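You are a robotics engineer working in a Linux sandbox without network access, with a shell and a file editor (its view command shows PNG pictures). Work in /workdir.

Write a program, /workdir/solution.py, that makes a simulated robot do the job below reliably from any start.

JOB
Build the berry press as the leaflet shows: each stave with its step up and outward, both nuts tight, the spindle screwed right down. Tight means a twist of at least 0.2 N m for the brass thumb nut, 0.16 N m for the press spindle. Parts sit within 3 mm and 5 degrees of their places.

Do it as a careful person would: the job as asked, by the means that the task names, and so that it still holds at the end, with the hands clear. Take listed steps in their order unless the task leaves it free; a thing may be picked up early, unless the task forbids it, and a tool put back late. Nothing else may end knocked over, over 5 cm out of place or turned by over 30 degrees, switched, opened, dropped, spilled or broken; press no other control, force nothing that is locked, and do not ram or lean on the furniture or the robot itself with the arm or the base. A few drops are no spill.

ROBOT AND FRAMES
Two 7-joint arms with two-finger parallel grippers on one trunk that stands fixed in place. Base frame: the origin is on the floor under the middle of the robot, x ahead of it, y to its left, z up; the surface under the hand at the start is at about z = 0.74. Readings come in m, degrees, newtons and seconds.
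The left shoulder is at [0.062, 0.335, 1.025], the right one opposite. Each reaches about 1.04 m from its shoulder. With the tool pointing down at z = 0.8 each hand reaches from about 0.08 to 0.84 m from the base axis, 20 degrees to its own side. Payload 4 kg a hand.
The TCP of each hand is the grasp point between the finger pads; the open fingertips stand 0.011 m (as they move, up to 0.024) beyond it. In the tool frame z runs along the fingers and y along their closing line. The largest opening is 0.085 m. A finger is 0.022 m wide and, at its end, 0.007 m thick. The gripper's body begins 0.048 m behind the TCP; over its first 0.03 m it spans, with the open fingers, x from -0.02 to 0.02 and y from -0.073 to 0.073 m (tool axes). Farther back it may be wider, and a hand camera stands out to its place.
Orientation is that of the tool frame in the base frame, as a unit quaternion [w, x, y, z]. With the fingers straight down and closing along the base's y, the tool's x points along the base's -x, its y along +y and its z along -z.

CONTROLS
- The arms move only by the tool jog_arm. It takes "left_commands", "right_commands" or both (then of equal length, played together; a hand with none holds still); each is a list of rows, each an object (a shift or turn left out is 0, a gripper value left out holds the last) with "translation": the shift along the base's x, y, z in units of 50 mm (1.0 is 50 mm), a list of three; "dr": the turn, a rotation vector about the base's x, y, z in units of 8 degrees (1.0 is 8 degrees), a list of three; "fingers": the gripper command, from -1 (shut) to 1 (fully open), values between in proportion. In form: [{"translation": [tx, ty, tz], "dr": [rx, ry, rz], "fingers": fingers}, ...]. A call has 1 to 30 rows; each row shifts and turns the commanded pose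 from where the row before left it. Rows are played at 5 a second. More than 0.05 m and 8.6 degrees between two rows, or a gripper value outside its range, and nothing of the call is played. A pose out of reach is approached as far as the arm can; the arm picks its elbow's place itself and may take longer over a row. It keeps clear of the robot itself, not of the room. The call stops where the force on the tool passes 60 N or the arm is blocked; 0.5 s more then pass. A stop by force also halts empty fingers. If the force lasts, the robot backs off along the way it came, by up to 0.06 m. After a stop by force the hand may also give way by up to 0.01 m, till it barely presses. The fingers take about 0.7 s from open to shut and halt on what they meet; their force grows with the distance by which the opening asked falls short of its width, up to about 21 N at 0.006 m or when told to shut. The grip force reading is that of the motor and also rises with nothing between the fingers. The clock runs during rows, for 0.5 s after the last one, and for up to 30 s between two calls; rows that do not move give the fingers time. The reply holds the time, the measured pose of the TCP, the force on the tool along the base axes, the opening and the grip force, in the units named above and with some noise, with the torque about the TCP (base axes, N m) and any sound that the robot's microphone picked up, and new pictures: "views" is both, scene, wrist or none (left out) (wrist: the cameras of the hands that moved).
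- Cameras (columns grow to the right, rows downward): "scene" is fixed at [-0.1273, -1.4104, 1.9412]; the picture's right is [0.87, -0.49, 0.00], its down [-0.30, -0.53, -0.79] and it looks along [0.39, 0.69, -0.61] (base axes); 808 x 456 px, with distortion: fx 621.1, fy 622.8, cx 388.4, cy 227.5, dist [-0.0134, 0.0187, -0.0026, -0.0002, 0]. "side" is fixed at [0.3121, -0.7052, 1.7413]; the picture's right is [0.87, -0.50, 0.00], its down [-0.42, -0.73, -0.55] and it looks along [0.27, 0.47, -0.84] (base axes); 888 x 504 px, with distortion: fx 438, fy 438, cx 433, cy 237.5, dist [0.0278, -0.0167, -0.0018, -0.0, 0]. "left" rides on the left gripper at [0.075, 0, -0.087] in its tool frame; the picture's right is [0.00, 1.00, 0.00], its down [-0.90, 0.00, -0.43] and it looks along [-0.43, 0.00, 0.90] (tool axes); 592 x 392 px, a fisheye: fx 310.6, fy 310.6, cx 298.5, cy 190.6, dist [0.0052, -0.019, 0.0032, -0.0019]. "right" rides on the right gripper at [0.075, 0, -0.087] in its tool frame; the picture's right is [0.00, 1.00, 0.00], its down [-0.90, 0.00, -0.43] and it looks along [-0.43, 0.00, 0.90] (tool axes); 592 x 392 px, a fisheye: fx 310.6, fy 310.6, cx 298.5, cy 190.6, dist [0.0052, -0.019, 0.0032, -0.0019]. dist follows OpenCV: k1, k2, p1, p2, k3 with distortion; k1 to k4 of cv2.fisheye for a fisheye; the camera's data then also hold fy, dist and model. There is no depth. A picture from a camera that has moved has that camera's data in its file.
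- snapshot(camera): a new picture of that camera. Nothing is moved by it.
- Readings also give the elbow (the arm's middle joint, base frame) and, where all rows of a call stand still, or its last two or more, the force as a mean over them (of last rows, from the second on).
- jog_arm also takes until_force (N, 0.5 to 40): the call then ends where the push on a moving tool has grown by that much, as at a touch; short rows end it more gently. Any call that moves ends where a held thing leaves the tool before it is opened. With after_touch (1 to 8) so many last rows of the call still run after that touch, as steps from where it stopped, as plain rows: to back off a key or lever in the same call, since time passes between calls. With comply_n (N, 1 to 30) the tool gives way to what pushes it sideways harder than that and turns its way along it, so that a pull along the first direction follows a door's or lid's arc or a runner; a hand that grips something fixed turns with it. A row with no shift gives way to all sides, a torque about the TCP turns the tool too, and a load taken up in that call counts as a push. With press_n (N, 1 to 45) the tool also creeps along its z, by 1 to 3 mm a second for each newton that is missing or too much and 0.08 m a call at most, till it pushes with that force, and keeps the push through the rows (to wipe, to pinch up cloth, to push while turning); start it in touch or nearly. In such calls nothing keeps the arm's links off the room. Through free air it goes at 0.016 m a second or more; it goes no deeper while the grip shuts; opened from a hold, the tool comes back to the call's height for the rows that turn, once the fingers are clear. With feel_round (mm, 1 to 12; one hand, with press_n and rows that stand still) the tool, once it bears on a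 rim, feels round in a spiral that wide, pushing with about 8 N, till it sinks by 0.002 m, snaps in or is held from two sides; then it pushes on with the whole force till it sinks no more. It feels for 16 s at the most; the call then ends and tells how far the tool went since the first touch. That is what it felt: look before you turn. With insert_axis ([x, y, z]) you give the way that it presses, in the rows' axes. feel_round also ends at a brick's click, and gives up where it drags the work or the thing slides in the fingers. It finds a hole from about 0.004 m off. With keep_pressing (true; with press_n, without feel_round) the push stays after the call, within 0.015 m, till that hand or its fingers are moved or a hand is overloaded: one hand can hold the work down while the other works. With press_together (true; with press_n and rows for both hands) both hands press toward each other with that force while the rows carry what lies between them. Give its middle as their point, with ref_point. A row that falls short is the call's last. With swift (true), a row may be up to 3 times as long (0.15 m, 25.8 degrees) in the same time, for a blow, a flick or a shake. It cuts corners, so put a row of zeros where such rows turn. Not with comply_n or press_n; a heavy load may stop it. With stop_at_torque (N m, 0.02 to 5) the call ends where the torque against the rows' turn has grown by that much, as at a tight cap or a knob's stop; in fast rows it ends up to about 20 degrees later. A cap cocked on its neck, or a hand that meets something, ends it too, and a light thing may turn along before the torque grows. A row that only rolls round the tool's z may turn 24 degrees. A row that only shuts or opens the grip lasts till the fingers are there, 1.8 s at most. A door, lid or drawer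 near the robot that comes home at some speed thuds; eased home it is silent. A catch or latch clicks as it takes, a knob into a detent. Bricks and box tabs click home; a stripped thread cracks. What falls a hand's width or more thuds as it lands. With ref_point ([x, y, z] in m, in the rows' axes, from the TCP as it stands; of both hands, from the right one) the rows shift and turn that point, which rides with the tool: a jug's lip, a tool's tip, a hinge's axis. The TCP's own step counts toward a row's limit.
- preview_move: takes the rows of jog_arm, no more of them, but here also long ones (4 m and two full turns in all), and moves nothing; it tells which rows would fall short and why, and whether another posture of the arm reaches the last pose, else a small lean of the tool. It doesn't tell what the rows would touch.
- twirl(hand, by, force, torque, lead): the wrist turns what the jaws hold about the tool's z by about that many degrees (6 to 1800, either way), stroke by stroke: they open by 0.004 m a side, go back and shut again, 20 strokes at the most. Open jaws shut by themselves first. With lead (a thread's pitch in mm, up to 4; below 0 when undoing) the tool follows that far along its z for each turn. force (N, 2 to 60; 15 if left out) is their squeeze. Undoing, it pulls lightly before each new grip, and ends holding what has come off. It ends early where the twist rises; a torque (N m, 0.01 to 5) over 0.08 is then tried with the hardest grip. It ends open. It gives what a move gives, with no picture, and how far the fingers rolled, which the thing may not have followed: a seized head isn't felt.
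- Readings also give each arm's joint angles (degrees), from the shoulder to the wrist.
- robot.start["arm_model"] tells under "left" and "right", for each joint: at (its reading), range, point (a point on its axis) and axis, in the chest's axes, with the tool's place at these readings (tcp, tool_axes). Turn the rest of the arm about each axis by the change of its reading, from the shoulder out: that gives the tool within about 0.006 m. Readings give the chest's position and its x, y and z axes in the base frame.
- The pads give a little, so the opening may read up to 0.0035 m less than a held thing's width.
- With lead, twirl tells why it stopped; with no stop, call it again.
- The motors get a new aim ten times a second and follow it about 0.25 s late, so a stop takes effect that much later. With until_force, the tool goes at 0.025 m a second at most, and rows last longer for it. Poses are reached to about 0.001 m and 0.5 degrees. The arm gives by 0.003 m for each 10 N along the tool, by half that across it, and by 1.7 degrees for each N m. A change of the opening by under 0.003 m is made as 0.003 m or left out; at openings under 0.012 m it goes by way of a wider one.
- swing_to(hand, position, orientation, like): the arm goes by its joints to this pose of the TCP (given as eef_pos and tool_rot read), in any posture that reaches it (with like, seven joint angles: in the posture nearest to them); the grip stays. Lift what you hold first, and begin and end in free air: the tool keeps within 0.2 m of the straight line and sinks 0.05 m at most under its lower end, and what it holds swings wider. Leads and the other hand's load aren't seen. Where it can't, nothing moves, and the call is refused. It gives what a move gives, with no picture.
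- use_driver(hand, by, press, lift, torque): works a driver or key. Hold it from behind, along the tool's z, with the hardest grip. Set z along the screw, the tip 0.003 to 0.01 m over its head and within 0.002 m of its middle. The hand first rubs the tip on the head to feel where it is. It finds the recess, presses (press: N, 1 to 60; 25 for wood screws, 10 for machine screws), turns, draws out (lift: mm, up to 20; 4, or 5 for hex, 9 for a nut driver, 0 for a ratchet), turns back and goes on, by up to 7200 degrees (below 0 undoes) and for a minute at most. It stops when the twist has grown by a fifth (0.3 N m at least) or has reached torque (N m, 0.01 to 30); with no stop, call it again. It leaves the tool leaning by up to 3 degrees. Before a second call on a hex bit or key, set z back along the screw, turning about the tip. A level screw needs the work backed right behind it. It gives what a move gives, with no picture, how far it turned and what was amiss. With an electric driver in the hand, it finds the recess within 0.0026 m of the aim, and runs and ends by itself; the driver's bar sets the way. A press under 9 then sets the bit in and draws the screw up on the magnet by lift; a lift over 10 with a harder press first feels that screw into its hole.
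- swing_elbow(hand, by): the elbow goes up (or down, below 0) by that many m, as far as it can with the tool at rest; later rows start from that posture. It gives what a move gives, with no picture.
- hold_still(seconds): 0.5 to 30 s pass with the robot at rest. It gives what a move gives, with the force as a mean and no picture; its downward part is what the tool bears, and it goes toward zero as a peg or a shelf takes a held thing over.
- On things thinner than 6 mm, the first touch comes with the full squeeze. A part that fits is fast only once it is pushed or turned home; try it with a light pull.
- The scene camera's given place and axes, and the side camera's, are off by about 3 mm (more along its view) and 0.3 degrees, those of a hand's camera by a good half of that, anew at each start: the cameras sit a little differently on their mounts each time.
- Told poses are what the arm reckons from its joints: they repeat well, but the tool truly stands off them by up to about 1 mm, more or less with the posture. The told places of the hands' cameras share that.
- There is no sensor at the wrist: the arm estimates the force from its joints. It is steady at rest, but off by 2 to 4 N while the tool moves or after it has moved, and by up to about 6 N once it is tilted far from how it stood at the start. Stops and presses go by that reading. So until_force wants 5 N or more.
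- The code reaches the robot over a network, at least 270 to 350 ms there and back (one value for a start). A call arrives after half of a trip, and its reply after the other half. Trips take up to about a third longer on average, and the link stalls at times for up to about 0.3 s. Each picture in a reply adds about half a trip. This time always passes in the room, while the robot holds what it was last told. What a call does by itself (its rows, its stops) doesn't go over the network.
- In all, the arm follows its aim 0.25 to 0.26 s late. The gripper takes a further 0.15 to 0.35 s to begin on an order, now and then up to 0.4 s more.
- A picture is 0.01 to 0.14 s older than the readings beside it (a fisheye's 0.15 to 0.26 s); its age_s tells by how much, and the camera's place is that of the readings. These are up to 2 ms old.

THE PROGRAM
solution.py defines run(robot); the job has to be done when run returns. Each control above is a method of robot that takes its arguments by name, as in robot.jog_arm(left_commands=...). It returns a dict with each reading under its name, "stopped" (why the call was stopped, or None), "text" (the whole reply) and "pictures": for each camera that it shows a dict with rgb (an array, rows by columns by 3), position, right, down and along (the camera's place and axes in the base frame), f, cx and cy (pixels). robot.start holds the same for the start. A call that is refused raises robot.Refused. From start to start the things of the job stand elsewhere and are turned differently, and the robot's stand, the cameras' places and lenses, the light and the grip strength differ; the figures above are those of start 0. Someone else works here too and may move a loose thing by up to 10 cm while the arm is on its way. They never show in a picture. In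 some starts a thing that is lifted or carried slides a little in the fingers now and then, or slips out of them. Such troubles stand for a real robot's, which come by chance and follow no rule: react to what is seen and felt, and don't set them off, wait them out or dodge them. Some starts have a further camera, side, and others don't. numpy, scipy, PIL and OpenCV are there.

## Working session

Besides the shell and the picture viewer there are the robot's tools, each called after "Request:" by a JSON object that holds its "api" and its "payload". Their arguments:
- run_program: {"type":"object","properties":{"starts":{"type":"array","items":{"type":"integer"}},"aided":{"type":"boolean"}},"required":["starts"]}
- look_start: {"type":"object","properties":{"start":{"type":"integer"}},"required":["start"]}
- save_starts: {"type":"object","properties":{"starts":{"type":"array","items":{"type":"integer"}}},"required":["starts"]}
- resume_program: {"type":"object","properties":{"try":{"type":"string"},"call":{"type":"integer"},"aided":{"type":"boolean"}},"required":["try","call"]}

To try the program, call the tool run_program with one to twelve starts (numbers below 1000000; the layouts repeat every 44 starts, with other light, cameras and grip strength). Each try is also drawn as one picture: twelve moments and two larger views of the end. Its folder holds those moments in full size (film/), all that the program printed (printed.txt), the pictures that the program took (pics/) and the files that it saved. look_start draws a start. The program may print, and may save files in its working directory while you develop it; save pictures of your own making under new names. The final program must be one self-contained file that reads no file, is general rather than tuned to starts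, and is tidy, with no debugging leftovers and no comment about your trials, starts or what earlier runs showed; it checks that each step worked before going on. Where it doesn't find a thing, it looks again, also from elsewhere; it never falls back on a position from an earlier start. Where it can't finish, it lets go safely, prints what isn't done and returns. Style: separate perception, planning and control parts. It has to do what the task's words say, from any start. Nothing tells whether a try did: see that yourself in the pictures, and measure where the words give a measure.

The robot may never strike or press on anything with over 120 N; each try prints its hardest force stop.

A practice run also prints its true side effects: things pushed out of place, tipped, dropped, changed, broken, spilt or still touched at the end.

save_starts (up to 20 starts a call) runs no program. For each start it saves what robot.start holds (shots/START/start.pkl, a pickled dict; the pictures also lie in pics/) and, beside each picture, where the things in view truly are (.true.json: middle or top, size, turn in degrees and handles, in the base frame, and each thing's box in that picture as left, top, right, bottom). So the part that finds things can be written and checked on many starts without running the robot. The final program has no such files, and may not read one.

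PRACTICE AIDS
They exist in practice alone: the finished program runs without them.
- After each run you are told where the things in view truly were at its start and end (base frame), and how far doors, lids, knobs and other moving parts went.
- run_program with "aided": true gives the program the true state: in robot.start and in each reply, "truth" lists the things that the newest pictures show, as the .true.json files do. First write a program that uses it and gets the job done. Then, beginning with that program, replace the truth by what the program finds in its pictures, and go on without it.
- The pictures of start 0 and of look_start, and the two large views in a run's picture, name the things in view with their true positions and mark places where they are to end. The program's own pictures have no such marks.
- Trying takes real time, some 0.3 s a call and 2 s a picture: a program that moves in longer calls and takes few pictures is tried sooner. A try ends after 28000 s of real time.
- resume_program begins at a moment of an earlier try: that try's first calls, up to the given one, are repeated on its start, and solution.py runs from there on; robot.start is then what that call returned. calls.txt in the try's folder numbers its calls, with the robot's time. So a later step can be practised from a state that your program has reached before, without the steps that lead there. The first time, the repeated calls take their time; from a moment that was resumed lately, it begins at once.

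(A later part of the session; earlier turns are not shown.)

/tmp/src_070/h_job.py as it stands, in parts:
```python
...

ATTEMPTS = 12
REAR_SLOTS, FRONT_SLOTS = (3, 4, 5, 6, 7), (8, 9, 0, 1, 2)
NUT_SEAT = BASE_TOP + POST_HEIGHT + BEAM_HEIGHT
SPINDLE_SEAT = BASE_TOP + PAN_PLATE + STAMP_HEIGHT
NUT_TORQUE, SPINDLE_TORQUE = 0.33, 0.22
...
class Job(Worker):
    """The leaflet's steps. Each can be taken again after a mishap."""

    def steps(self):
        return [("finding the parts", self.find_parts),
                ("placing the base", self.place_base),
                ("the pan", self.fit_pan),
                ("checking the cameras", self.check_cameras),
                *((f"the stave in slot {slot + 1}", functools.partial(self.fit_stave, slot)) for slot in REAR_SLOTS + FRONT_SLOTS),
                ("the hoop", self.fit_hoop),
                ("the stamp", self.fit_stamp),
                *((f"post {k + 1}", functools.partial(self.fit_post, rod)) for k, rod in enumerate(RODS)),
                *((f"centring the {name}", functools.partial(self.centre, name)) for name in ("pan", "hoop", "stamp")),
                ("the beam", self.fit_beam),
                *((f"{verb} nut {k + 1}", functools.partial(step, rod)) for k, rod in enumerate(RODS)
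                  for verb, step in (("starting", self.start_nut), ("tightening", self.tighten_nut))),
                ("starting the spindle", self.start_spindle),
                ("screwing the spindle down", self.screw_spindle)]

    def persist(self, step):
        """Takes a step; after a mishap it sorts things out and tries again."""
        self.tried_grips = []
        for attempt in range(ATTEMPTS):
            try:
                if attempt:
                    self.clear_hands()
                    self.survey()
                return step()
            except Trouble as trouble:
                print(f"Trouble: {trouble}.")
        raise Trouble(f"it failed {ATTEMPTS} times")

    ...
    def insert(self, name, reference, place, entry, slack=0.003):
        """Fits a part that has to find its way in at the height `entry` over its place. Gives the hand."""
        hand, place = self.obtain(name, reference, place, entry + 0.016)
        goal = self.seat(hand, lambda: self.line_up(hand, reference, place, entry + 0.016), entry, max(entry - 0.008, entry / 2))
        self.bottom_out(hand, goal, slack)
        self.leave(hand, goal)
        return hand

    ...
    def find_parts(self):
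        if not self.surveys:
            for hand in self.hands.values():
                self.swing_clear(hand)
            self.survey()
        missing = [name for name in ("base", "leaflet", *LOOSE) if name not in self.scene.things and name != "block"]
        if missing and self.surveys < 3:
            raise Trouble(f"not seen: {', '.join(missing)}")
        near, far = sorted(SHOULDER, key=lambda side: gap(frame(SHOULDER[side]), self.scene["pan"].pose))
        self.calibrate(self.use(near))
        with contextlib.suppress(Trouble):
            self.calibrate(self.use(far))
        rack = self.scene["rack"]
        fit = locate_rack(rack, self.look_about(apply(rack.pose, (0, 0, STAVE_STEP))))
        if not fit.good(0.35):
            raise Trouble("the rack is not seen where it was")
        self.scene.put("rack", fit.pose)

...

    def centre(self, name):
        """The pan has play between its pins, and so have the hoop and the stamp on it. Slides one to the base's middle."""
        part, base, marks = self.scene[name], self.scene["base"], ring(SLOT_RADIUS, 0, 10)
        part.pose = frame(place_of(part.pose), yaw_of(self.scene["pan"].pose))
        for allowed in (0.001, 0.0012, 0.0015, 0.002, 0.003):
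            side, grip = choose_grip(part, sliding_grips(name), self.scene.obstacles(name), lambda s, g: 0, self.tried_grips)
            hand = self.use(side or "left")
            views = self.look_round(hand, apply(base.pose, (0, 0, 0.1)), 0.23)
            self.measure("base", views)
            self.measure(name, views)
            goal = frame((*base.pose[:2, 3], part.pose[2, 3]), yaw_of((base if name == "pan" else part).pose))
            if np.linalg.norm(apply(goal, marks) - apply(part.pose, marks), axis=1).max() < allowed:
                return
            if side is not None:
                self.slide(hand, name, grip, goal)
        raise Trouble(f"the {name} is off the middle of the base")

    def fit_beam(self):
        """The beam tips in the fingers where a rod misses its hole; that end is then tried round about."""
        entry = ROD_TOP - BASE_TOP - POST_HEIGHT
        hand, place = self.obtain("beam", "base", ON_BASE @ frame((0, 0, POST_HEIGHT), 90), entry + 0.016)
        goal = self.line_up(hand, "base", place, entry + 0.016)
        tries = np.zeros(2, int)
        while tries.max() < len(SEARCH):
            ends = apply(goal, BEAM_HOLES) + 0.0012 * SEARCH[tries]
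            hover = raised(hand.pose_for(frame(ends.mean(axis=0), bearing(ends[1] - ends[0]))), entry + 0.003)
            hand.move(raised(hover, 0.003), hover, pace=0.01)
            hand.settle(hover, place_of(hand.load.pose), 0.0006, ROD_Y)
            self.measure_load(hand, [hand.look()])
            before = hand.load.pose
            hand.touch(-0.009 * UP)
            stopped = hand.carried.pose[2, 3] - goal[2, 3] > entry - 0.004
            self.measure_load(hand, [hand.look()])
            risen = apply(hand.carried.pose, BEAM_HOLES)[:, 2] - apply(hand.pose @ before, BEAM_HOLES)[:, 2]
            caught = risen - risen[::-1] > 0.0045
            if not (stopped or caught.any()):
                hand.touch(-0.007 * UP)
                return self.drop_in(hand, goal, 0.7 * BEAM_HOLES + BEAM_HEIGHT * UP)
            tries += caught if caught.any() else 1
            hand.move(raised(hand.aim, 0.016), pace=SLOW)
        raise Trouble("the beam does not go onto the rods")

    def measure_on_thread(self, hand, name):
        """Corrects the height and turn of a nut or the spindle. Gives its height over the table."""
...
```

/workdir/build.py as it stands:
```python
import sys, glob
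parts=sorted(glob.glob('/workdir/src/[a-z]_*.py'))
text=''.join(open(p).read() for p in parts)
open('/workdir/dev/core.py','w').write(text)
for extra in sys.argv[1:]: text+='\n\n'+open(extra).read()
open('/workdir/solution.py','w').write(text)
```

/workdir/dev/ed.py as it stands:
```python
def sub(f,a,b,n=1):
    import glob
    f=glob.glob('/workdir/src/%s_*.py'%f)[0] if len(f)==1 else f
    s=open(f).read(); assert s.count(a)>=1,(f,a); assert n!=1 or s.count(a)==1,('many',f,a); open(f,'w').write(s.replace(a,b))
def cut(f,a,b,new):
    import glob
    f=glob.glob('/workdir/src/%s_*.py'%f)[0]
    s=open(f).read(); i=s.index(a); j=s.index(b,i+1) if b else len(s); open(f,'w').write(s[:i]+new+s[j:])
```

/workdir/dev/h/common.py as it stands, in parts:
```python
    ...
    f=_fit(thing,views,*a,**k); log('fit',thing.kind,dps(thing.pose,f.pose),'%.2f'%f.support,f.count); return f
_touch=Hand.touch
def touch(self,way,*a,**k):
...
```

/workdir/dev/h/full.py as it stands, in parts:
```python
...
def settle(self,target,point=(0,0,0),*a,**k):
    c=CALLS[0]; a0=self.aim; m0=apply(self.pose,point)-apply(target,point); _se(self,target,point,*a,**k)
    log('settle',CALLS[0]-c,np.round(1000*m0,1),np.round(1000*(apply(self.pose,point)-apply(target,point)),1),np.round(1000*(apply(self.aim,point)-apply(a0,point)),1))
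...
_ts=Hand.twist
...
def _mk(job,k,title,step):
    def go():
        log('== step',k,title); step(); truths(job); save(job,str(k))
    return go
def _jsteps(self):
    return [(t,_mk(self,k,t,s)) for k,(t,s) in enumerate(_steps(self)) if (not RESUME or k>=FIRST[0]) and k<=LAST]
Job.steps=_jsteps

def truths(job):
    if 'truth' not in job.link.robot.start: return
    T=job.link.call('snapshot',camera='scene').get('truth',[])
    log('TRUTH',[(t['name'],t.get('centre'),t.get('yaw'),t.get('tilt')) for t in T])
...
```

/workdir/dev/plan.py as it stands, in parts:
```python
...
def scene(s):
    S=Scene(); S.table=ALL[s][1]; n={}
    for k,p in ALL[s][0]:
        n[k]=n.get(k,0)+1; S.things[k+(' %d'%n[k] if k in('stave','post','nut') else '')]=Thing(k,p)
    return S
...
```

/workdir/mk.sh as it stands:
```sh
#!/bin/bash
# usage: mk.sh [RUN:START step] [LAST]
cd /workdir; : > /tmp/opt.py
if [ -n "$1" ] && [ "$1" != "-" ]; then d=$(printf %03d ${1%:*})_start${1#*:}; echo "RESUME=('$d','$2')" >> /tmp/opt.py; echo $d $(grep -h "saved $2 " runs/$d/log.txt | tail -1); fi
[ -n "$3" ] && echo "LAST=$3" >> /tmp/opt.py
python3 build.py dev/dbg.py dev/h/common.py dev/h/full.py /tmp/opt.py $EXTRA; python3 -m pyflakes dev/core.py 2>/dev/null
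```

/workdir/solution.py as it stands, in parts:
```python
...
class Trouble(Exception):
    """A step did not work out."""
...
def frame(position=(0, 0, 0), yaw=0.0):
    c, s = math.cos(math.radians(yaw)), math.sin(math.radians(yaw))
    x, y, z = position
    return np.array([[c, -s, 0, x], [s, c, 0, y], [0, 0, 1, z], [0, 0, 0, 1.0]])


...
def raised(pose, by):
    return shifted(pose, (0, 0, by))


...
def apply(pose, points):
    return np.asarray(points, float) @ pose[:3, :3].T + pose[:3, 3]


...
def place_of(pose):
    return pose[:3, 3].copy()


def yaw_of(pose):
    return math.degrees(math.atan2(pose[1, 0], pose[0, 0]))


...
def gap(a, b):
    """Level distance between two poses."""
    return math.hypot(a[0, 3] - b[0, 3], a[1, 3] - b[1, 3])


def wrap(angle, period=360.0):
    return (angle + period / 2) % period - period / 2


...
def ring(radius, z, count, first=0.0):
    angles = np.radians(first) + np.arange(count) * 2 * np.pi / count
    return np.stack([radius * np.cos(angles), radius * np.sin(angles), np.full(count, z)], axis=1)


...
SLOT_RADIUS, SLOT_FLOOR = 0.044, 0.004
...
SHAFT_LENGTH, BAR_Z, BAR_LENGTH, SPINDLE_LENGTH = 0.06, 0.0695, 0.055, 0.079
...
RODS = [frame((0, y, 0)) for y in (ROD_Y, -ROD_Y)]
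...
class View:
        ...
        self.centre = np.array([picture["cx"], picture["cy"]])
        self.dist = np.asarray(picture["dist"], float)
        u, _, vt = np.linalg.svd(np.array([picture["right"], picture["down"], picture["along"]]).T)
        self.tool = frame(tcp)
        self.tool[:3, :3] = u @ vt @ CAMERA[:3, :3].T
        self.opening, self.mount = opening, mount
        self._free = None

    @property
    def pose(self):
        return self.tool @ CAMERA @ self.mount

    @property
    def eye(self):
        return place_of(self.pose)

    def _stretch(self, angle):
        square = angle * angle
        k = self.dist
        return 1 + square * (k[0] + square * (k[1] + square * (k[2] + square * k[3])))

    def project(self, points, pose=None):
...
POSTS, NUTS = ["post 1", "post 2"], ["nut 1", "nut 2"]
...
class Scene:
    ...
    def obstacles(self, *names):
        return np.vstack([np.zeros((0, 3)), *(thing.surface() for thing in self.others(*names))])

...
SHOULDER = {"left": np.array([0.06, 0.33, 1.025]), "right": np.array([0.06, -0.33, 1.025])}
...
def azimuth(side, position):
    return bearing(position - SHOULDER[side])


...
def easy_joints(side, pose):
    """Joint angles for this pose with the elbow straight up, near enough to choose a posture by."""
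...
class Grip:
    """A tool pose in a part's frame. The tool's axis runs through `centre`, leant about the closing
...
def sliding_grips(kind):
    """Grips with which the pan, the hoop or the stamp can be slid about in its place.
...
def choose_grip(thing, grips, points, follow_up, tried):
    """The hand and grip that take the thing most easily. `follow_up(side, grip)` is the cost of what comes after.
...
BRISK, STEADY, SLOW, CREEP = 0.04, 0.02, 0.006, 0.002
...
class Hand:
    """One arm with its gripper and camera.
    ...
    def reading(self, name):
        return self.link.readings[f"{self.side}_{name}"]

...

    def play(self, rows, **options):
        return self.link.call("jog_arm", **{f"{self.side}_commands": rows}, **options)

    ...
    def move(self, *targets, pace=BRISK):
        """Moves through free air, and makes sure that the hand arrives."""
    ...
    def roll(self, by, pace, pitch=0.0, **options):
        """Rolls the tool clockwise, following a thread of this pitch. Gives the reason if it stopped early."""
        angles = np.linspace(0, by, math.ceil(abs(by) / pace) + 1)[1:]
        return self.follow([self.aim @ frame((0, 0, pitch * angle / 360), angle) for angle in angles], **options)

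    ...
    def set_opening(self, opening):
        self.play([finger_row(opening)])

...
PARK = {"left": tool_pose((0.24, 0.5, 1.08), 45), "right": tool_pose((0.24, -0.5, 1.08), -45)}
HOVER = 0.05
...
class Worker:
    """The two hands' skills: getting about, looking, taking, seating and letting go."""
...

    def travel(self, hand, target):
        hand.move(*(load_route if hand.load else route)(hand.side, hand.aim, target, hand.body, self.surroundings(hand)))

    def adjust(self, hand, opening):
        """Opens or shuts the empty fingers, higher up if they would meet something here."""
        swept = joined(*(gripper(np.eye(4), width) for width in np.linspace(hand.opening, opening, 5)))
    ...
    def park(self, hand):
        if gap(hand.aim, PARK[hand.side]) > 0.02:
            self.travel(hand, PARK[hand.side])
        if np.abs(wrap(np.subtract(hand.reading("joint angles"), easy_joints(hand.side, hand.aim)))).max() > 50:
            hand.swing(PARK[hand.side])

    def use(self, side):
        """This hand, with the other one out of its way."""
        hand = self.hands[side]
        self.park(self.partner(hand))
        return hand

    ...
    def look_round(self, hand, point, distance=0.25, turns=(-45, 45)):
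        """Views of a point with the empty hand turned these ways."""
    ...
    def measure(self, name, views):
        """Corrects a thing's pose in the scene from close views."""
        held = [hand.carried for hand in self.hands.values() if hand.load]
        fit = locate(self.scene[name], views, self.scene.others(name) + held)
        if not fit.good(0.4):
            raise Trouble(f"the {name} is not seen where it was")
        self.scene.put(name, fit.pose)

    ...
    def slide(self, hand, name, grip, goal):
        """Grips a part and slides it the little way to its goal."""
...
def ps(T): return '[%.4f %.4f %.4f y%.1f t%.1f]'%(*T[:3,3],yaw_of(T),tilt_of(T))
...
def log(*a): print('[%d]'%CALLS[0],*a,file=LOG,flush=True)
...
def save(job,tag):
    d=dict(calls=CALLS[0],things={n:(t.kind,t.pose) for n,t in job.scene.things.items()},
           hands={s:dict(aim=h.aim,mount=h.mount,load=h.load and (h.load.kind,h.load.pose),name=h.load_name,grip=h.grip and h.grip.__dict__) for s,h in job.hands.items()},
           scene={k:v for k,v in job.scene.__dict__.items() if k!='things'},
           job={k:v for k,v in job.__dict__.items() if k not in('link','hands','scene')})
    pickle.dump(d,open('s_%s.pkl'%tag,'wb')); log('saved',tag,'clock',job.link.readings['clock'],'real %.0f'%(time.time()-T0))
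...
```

```bash
cd /workdir; cat > /tmp/e1.py <<'EOF'
import sys; sys.path.insert(0,'/workdir/dev')
from ed import *
sub('f','''    def play(self, rows, **options):''','''    @property
    def twisted(self):
        """Whether the shoulder has flipped over, as it can when the upper arm passes through the vertical."""
        return self.reading("joint angles")[1] < min(0.0, easy_joints(self.side, self.pose)[1]) - 20

    def play(self, rows, **options):''')
sub('g','''    def travel(self, hand, target):
        hand.move(''','''    def travel(self, hand, target):
        """Takes a hand along a free way. A twisted arm is first set right where it parks."""
        if hand.twisted and not hand.load and target is not PARK[hand.side]:
            self.park(hand)
        hand.move(''')
sub('g','''        if np.abs(wrap(np.subtract(hand.reading("joint angles"), easy_joints(hand.side, hand.aim)))).max() > 50:
            hand.swing''','''        strayed = wrap(np.subtract(hand.reading("joint angles"), easy_joints(hand.side, hand.aim)))
        if hand.twisted or np.abs(strayed).max() > 50:
            hand.swing''')
cut('h','    def steps(self):','    def persist','''    def steps(self):
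        def centring(*names):
            return [(f"centring the {name}", functools.partial(self.centre, name)) for name in names]

        return [("finding the parts", self.find_parts),
                ("placing the base", self.place_base),
                ("the pan", self.fit_pan),
                ("checking the cameras", self.check_cameras),
                *((f"the stave in slot {k + 1}", functools.partial(self.fit_stave, k)) for k in REAR_SLOTS + FRONT_SLOTS),
                ("the hoop", self.fit_hoop),
                *centring("pan", "hoop"),
                ("the stamp", self.fit_stamp),
                *centring("stamp"),
                *((f"post {k + 1}", functools.partial(self.fit_post, rod)) for k, rod in enumerate(RODS)),
                ("checking the basket", self.check_basket),
                ("the beam", self.fit_beam),
                *((f"{verb} nut {k + 1}", functools.partial(step, rod)) for k, rod in enumerate(RODS)
                  for verb, step in (("starting", self.start_nut), ("tightening", self.tighten_nut))),
                ("starting the spindle", self.start_spindle),
                ("screwing the spindle down", self.screw_spindle)]

''')
cut('h','    def centre(self, name):','    def fit_beam','''    def middle_for(self, name):
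        """The pose of the pan, the hoop or the stamp in the middle of the base, and how far it is from there."""
        part, base, marks = self.scene[name], self.scene["base"], ring(SLOT_RADIUS, 0, 10)
        goal = frame((*base.pose[:2, 3], part.pose[2, 3]), yaw_of((base if name == "pan" else part).pose))
        return goal, np.linalg.norm(apply(goal, marks) - apply(part.pose, marks), axis=1).max()

    def look_at_basket(self, hand, *names):
        views = self.look_round(hand, apply(self.scene["base"].pose, (0, 0, 0.1)), 0.23)
        for name in ("base", *names):
            self.measure(name, views)

    def centre(self, name):
        """The pan has play between its pins, and so have the hoop and the stamp on it. Slides one to the base's middle."""
        part = self.scene[name]
        part.pose = frame(place_of(part.pose), yaw_of(self.scene["pan"].pose))
        for allowed in (0.001, 0.0012, 0.0015, 0.002, 0.003):
            side, grip = choose_grip(part, sliding_grips(name), self.scene.obstacles(name), lambda s, g: 0, self.tried_grips)
            hand = self.use(side or "left")
            self.look_at_basket(hand, name)
            goal, way = self.middle_for(name)
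            if way < allowed:
                return
            if side is not None:
                self.slide(hand, name, grip, goal)
        raise Trouble(f"the {name} is off the middle of the base")

    def check_basket(self):
        """Before the beam covers it, the basket is centred anew if anything has pushed it."""
        names = ("pan", "hoop", "stamp")
        self.look_at_basket(self.use("left"), *names)
        if max(self.middle_for(name)[1] for name in names) > 0.0017:
            for name in names:
                self.centre(name)

''')
sub('h','''            except Trouble as trouble:
                print(f"Trouble: {trouble}.")''','''            except MISHAPS as trouble:
                print(f"Trouble: {trouble}.")''')
sub('h','''ATTEMPTS = 12
''','''ATTEMPTS = 12
# A computation can fail on pictures that show nothing usable; that is a mishap like any other.
MISHAPS = (Trouble, ValueError, IndexError, cv2.error)
''')
sub('h','''        with contextlib.suppress(Trouble):
            return job.clear_hands()''','''        with contextlib.suppress(*MISHAPS):
            return job.clear_hands()''')
EOF
python3 /tmp/e1.py
python3 - <<'EOF'
p='/workdir/dev/h/full.py'; s=open(p).read()
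s=s.replace("""        log('== step',k,title); step(); truths(job); save(job,str(k))""","""        log('== step',k,title)
        try: step()
        except Trouble: raise
        except Exception: log('TROUBLE EXC',traceback.format_exc()[-900:]); raise
        truths(job); save(job,str(k))""")
s+='''
_sw=Hand.swing
def swing(self,target):
    log('swing',self.side,self.twisted,self.reading('joint angles')); return _sw(self,target)
Hand.swing=swing
_tv=Worker.travel
def travel(self,hand,target):
    was=hand.twisted; a=hand.pose; _tv(self,hand,target)
    if hand.twisted: log('TWISTED',was,hand.side,bool(hand.load),ps(a),ps(hand.pose),hand.reading('joint angles'))
Worker.travel=travel
_cu=Worker.clear_hands
def clear_hands(self):
    try: _cu(self)
    except Trouble: raise
    except Exception: log('TROUBLE EXC',traceback.format_exc()[-900:]); raise
Worker.clear_hands=clear_hands
_sv2=Worker.survey
def survey(self):
    try: _sv2(self)
    except Trouble: raise
    except Exception: log('TROUBLE EXC',traceback.format_exc()[-900:]); raise
Worker.survey=survey
'''
open(p,'w').write(s)
EOF
cat > dev/h/verify.py <<'EOF'
def verify(job):
    for rod in RODS:
        axis=job.scene["base"].pose@rod
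        name=min(NUTS,key=lambda n:gap(job.scene[n].pose,axis)); nut=job.scene[name]
        hand=job.use(min(SHOULDER,key=lambda side:gap(frame(SHOULDER[side]),axis)))
        grip=Grip((0,0,0.003),0,azimuth(hand.side,place_of(axis)),0,0.026,0.012)
        job.adjust(hand,grip.opening)
        job.travel(hand,raised(frame(place_of(nut.pose))@grip.pose,0.03))
        height=job.measure_on_thread(hand,name)
        pose=frame(place_of(nut.pose))@grip.pose
        hand.move(pose,pace=0.01); hand.settle(pose); t00=_ts(hand); hand.set_opening(0)
        t0=_ts(hand); out=[]
        for k in range(6): hand.roll(2,1); out.append(round(_ts(hand)-t00,2))
        log('VERIFY',name,'h %.1f'%(1000*(height-NUT_SEAT)),round(t0-t00,2),out,hand.reading('gripper_force'))
        hand.set_opening(grip.opening); hand.move(raised(hand.aim,HOVER),pace=STEADY)
    spindle=job.scene['spindle']
    hand=job.use(min(SHOULDER,key=lambda side:gap(frame(SHOULDER[side]),spindle.pose)))
    grip=Grip((0,0,BAR_Z),0.009,0,0,BAR_LENGTH,0.015); middle=azimuth(hand.side,place_of(spindle.pose))
    wb=lambda: frame(place_of(spindle.pose),middle+20+wrap(yaw_of(spindle.pose)-middle-20,180))@grip.pose
    job.adjust(hand,grip.opening); job.travel(hand,raised(wb(),0.035))
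    way=job.measure_on_thread(hand,'spindle')-SPINDLE_SEAT
    hand.move(wb(),pace=0.01); hand.settle(wb(),tolerance=0.0006); t00=_ts(hand); hand.set_opening(0); t0=_ts(hand); out=[]
    for k in range(6): hand.roll(2,1); out.append(round(_ts(hand)-t00,2))
    log('VERIFY spindle','h %.1f'%(1000*way),round(t0-t00,2),out)
    hand.set_opening(grip.opening); hand.move(raised(hand.aim,0.04),pace=STEADY)
_js2=Job.steps
def _vsteps(self):
    def go():
        try: verify(self)
        except Exception: log('VERIFY failed',traceback.format_exc()[-400:])
    return _js2(self)+[('verify',go)]
Job.steps=_vsteps
EOF
python3 build.py; awk 'length>125' solution.py | wc -l; awk 'length>120' solution.py | wc -l; awk '{ if (length>m) m=length } END {print m}' solution.py; grep -n "check_cameras\|def run" -A1 src/h_job.py | head; cat dev/errs.py; grep -h "twist" runs/070_start75/log.txt | tail -8
```

```text
24
53
135
28:                ("checking the cameras", self.check_cameras),
29-                *((f"the stave in slot {k + 1}", functools.partial(self.fit_stave, k)) for k in REAR_SLOTS + FRONT_SLOTS),
--
172:    def check_cameras(self):
173-        for side in SHOULDER:
--
383:def run(robot):
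384-    job = Job(robot)
"""errors of the true parts against their places on the base: python3 dev/errs.py RUN [steps]"""
import sys,glob,re,ast,numpy as np
def rot(a): a=np.radians(a); return np.array([[np.cos(a),-np.sin(a)],[np.sin(a),np.cos(a)]])
def errs(T):
    b=[t for t in T if t[0]=='press base']
    if not b: return None
    b=b[0]; c=np.array(b[1][:2]); by=b[2]-90; R=rot(by); out={}
    po=[np.array(t[1][:2]) for t in T if t[0]=='press post' and abs(t[1][2]-.83)<.003]
    st=[t for t in T if t[0]=='basket stave' and abs(t[1][2]-.82)<.004]
    for t in T:
        p=np.array(t[1][:2])
        if t[0]=='juice pan' and t[1][2]>.78:
            q=p-.016*rot(t[2]-90)[:,0]; out['pan']=(R.T@(q-c)*1000,(t[2]-b[2]+180)%360-180)
        if t[0]=='green hoop' and t[1][2]>.84: out['hoop']=(R.T@(p-c)*1000,t[3])
        if t[0]=='press stamp' and t[1][2]>.83: out['stamp']=(R.T@(p-c)*1000,t[3])
    e=[]
    for t in st:
        q=R.T@(np.array(t[1][:2])-c); a=np.degrees(np.arctan2(q[1],q[0])); k=round(a/36)
        e.append(q-.044*rot(36*k)[:,0])
    if e: e=1000*np.array(e); out['staves']=(e.mean(axis=0),np.round(np.linalg.norm(e,axis=1).max(),1))
    return out
def fmt(o): return ' '.join('%s(%.1f %.1f|%s)'%(k,*v[0],v[1]) for k,v in o.items())
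if __name__=='__main__':
  for d in sorted(glob.glob('/workdir/runs/%03d_start*'%int(sys.argv[1]))):
    step=None; last={}
    for l in open(d+'/log.txt'):
        if '== step' in l: step=int(l.split()[3])
        if 'TRUTH' in l:
            o=errs(ast.literal_eval(l[l.index('TRUTH')+6:]))
            if o: last[step]=o
    want=[int(a) for a in sys.argv[2:]]
    for s in want or [max(last)]:
        if s in last: print(d[-8:],s,fmt(last[s]))
[700] STOP twirl the twist at the wrist rose to the torque asked for
[758] STOP twirl the twist at the wrist rose to the torque asked for
[899] twist 0.49
[901] twist 0.16
```

```bash
cd /workdir; cat > dev/lint.py <<'EOF'
"""undefined globals, unused globals / methods / locals / args, unknown attributes"""
import ast,sys,builtins,symtable,re,collections
f=sys.argv[1] if len(sys.argv)>1 else '/workdir/solution.py'
src=open(f).read(); tree=ast.parse(src); top=symtable.symtable(src,f,'exec')
defined={s.get_name() for s in top.get_symbols() if s.is_assigned() or s.is_imported() or s.is_namespace()}
used=collections.Counter(n.id for n in ast.walk(tree) if isinstance(n,ast.Name) and isinstance(n.ctx,ast.Load))
def walk(t):
    for s in t.get_symbols():
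        if s.is_global() and s.is_referenced() and s.get_name() not in defined and not hasattr(builtins,s.get_name()): print('UNDEFINED',s.get_name(),t.get_name())
    for c in t.get_children(): walk(c)
walk(top)
print('unused globals',[n for n in sorted(defined) if not used[n] and n!='run'])
attrs=collections.Counter(n.attr for n in ast.walk(tree) if isinstance(n,ast.Attribute) and isinstance(n.ctx,ast.Load))
stores={n.attr for n in ast.walk(tree) if isinstance(n,ast.Attribute) and isinstance(n.ctx,ast.Store)}
meths=set()
for c in [n for n in tree.body if isinstance(n,ast.ClassDef)]:
    for m in c.body:
        if isinstance(m,ast.FunctionDef):
            meths.add(m.name)
            if not attrs[m.name] and not m.name.startswith('__'): print('unused method',c.name,m.name)
print('unread attributes',[a for a in stores if not attrs[a]])
for n in ast.walk(tree):
    if isinstance(n,ast.Attribute) and isinstance(n.value,ast.Name) and n.value.id in('self','hand','job','scene') and n.attr not in meths|stores: print('unknown attribute',n.attr,n.lineno)
for fn in [n for n in ast.walk(tree) if isinstance(n,ast.FunctionDef)]:
    loads={n.id for n in ast.walk(fn) if isinstance(n,ast.Name) and isinstance(n.ctx,ast.Load)}
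    st={n.id for n in ast.walk(fn) if isinstance(n,ast.Name) and isinstance(n.ctx,ast.Store)}|{a.arg for a in fn.args.args}
    u=[n for n in st-loads if n not in('_','self')]
    if u: print('unused local',fn.name,u)
EOF
python3 dev/lint.py; EXTRA="dev/h/verify.py" ./mk.sh; python3 dev/lint.py | grep -i "UNDEFINED\|unknown"
```

```text
unused globals []
unused method Hand force
unread attributes []
unused local discount ['mask']
unknown attribute __dict__ 2791
unknown attribute __dict__ 2786
```

```bash
cd /workdir; python3 - <<'EOF'
import sys; sys.path.insert(0,'/workdir/dev')
from ed import *
sub('f','''    @property
    def force(self):
        return np.array(self.reading("wrist_force"))

''','')
p='/workdir/dev/h/common.py'; s=open(p).read()
s=s.replace("_touch=Hand.touch","Hand.force=property(lambda self: np.array(self.reading('wrist_force')))\n_touch=Hand.touch")
open(p,'w').write(s)
EOF
EXTRA="dev/h/verify.py" ./mk.sh; python3 -c "import solution"
```

```text
(no output)
```

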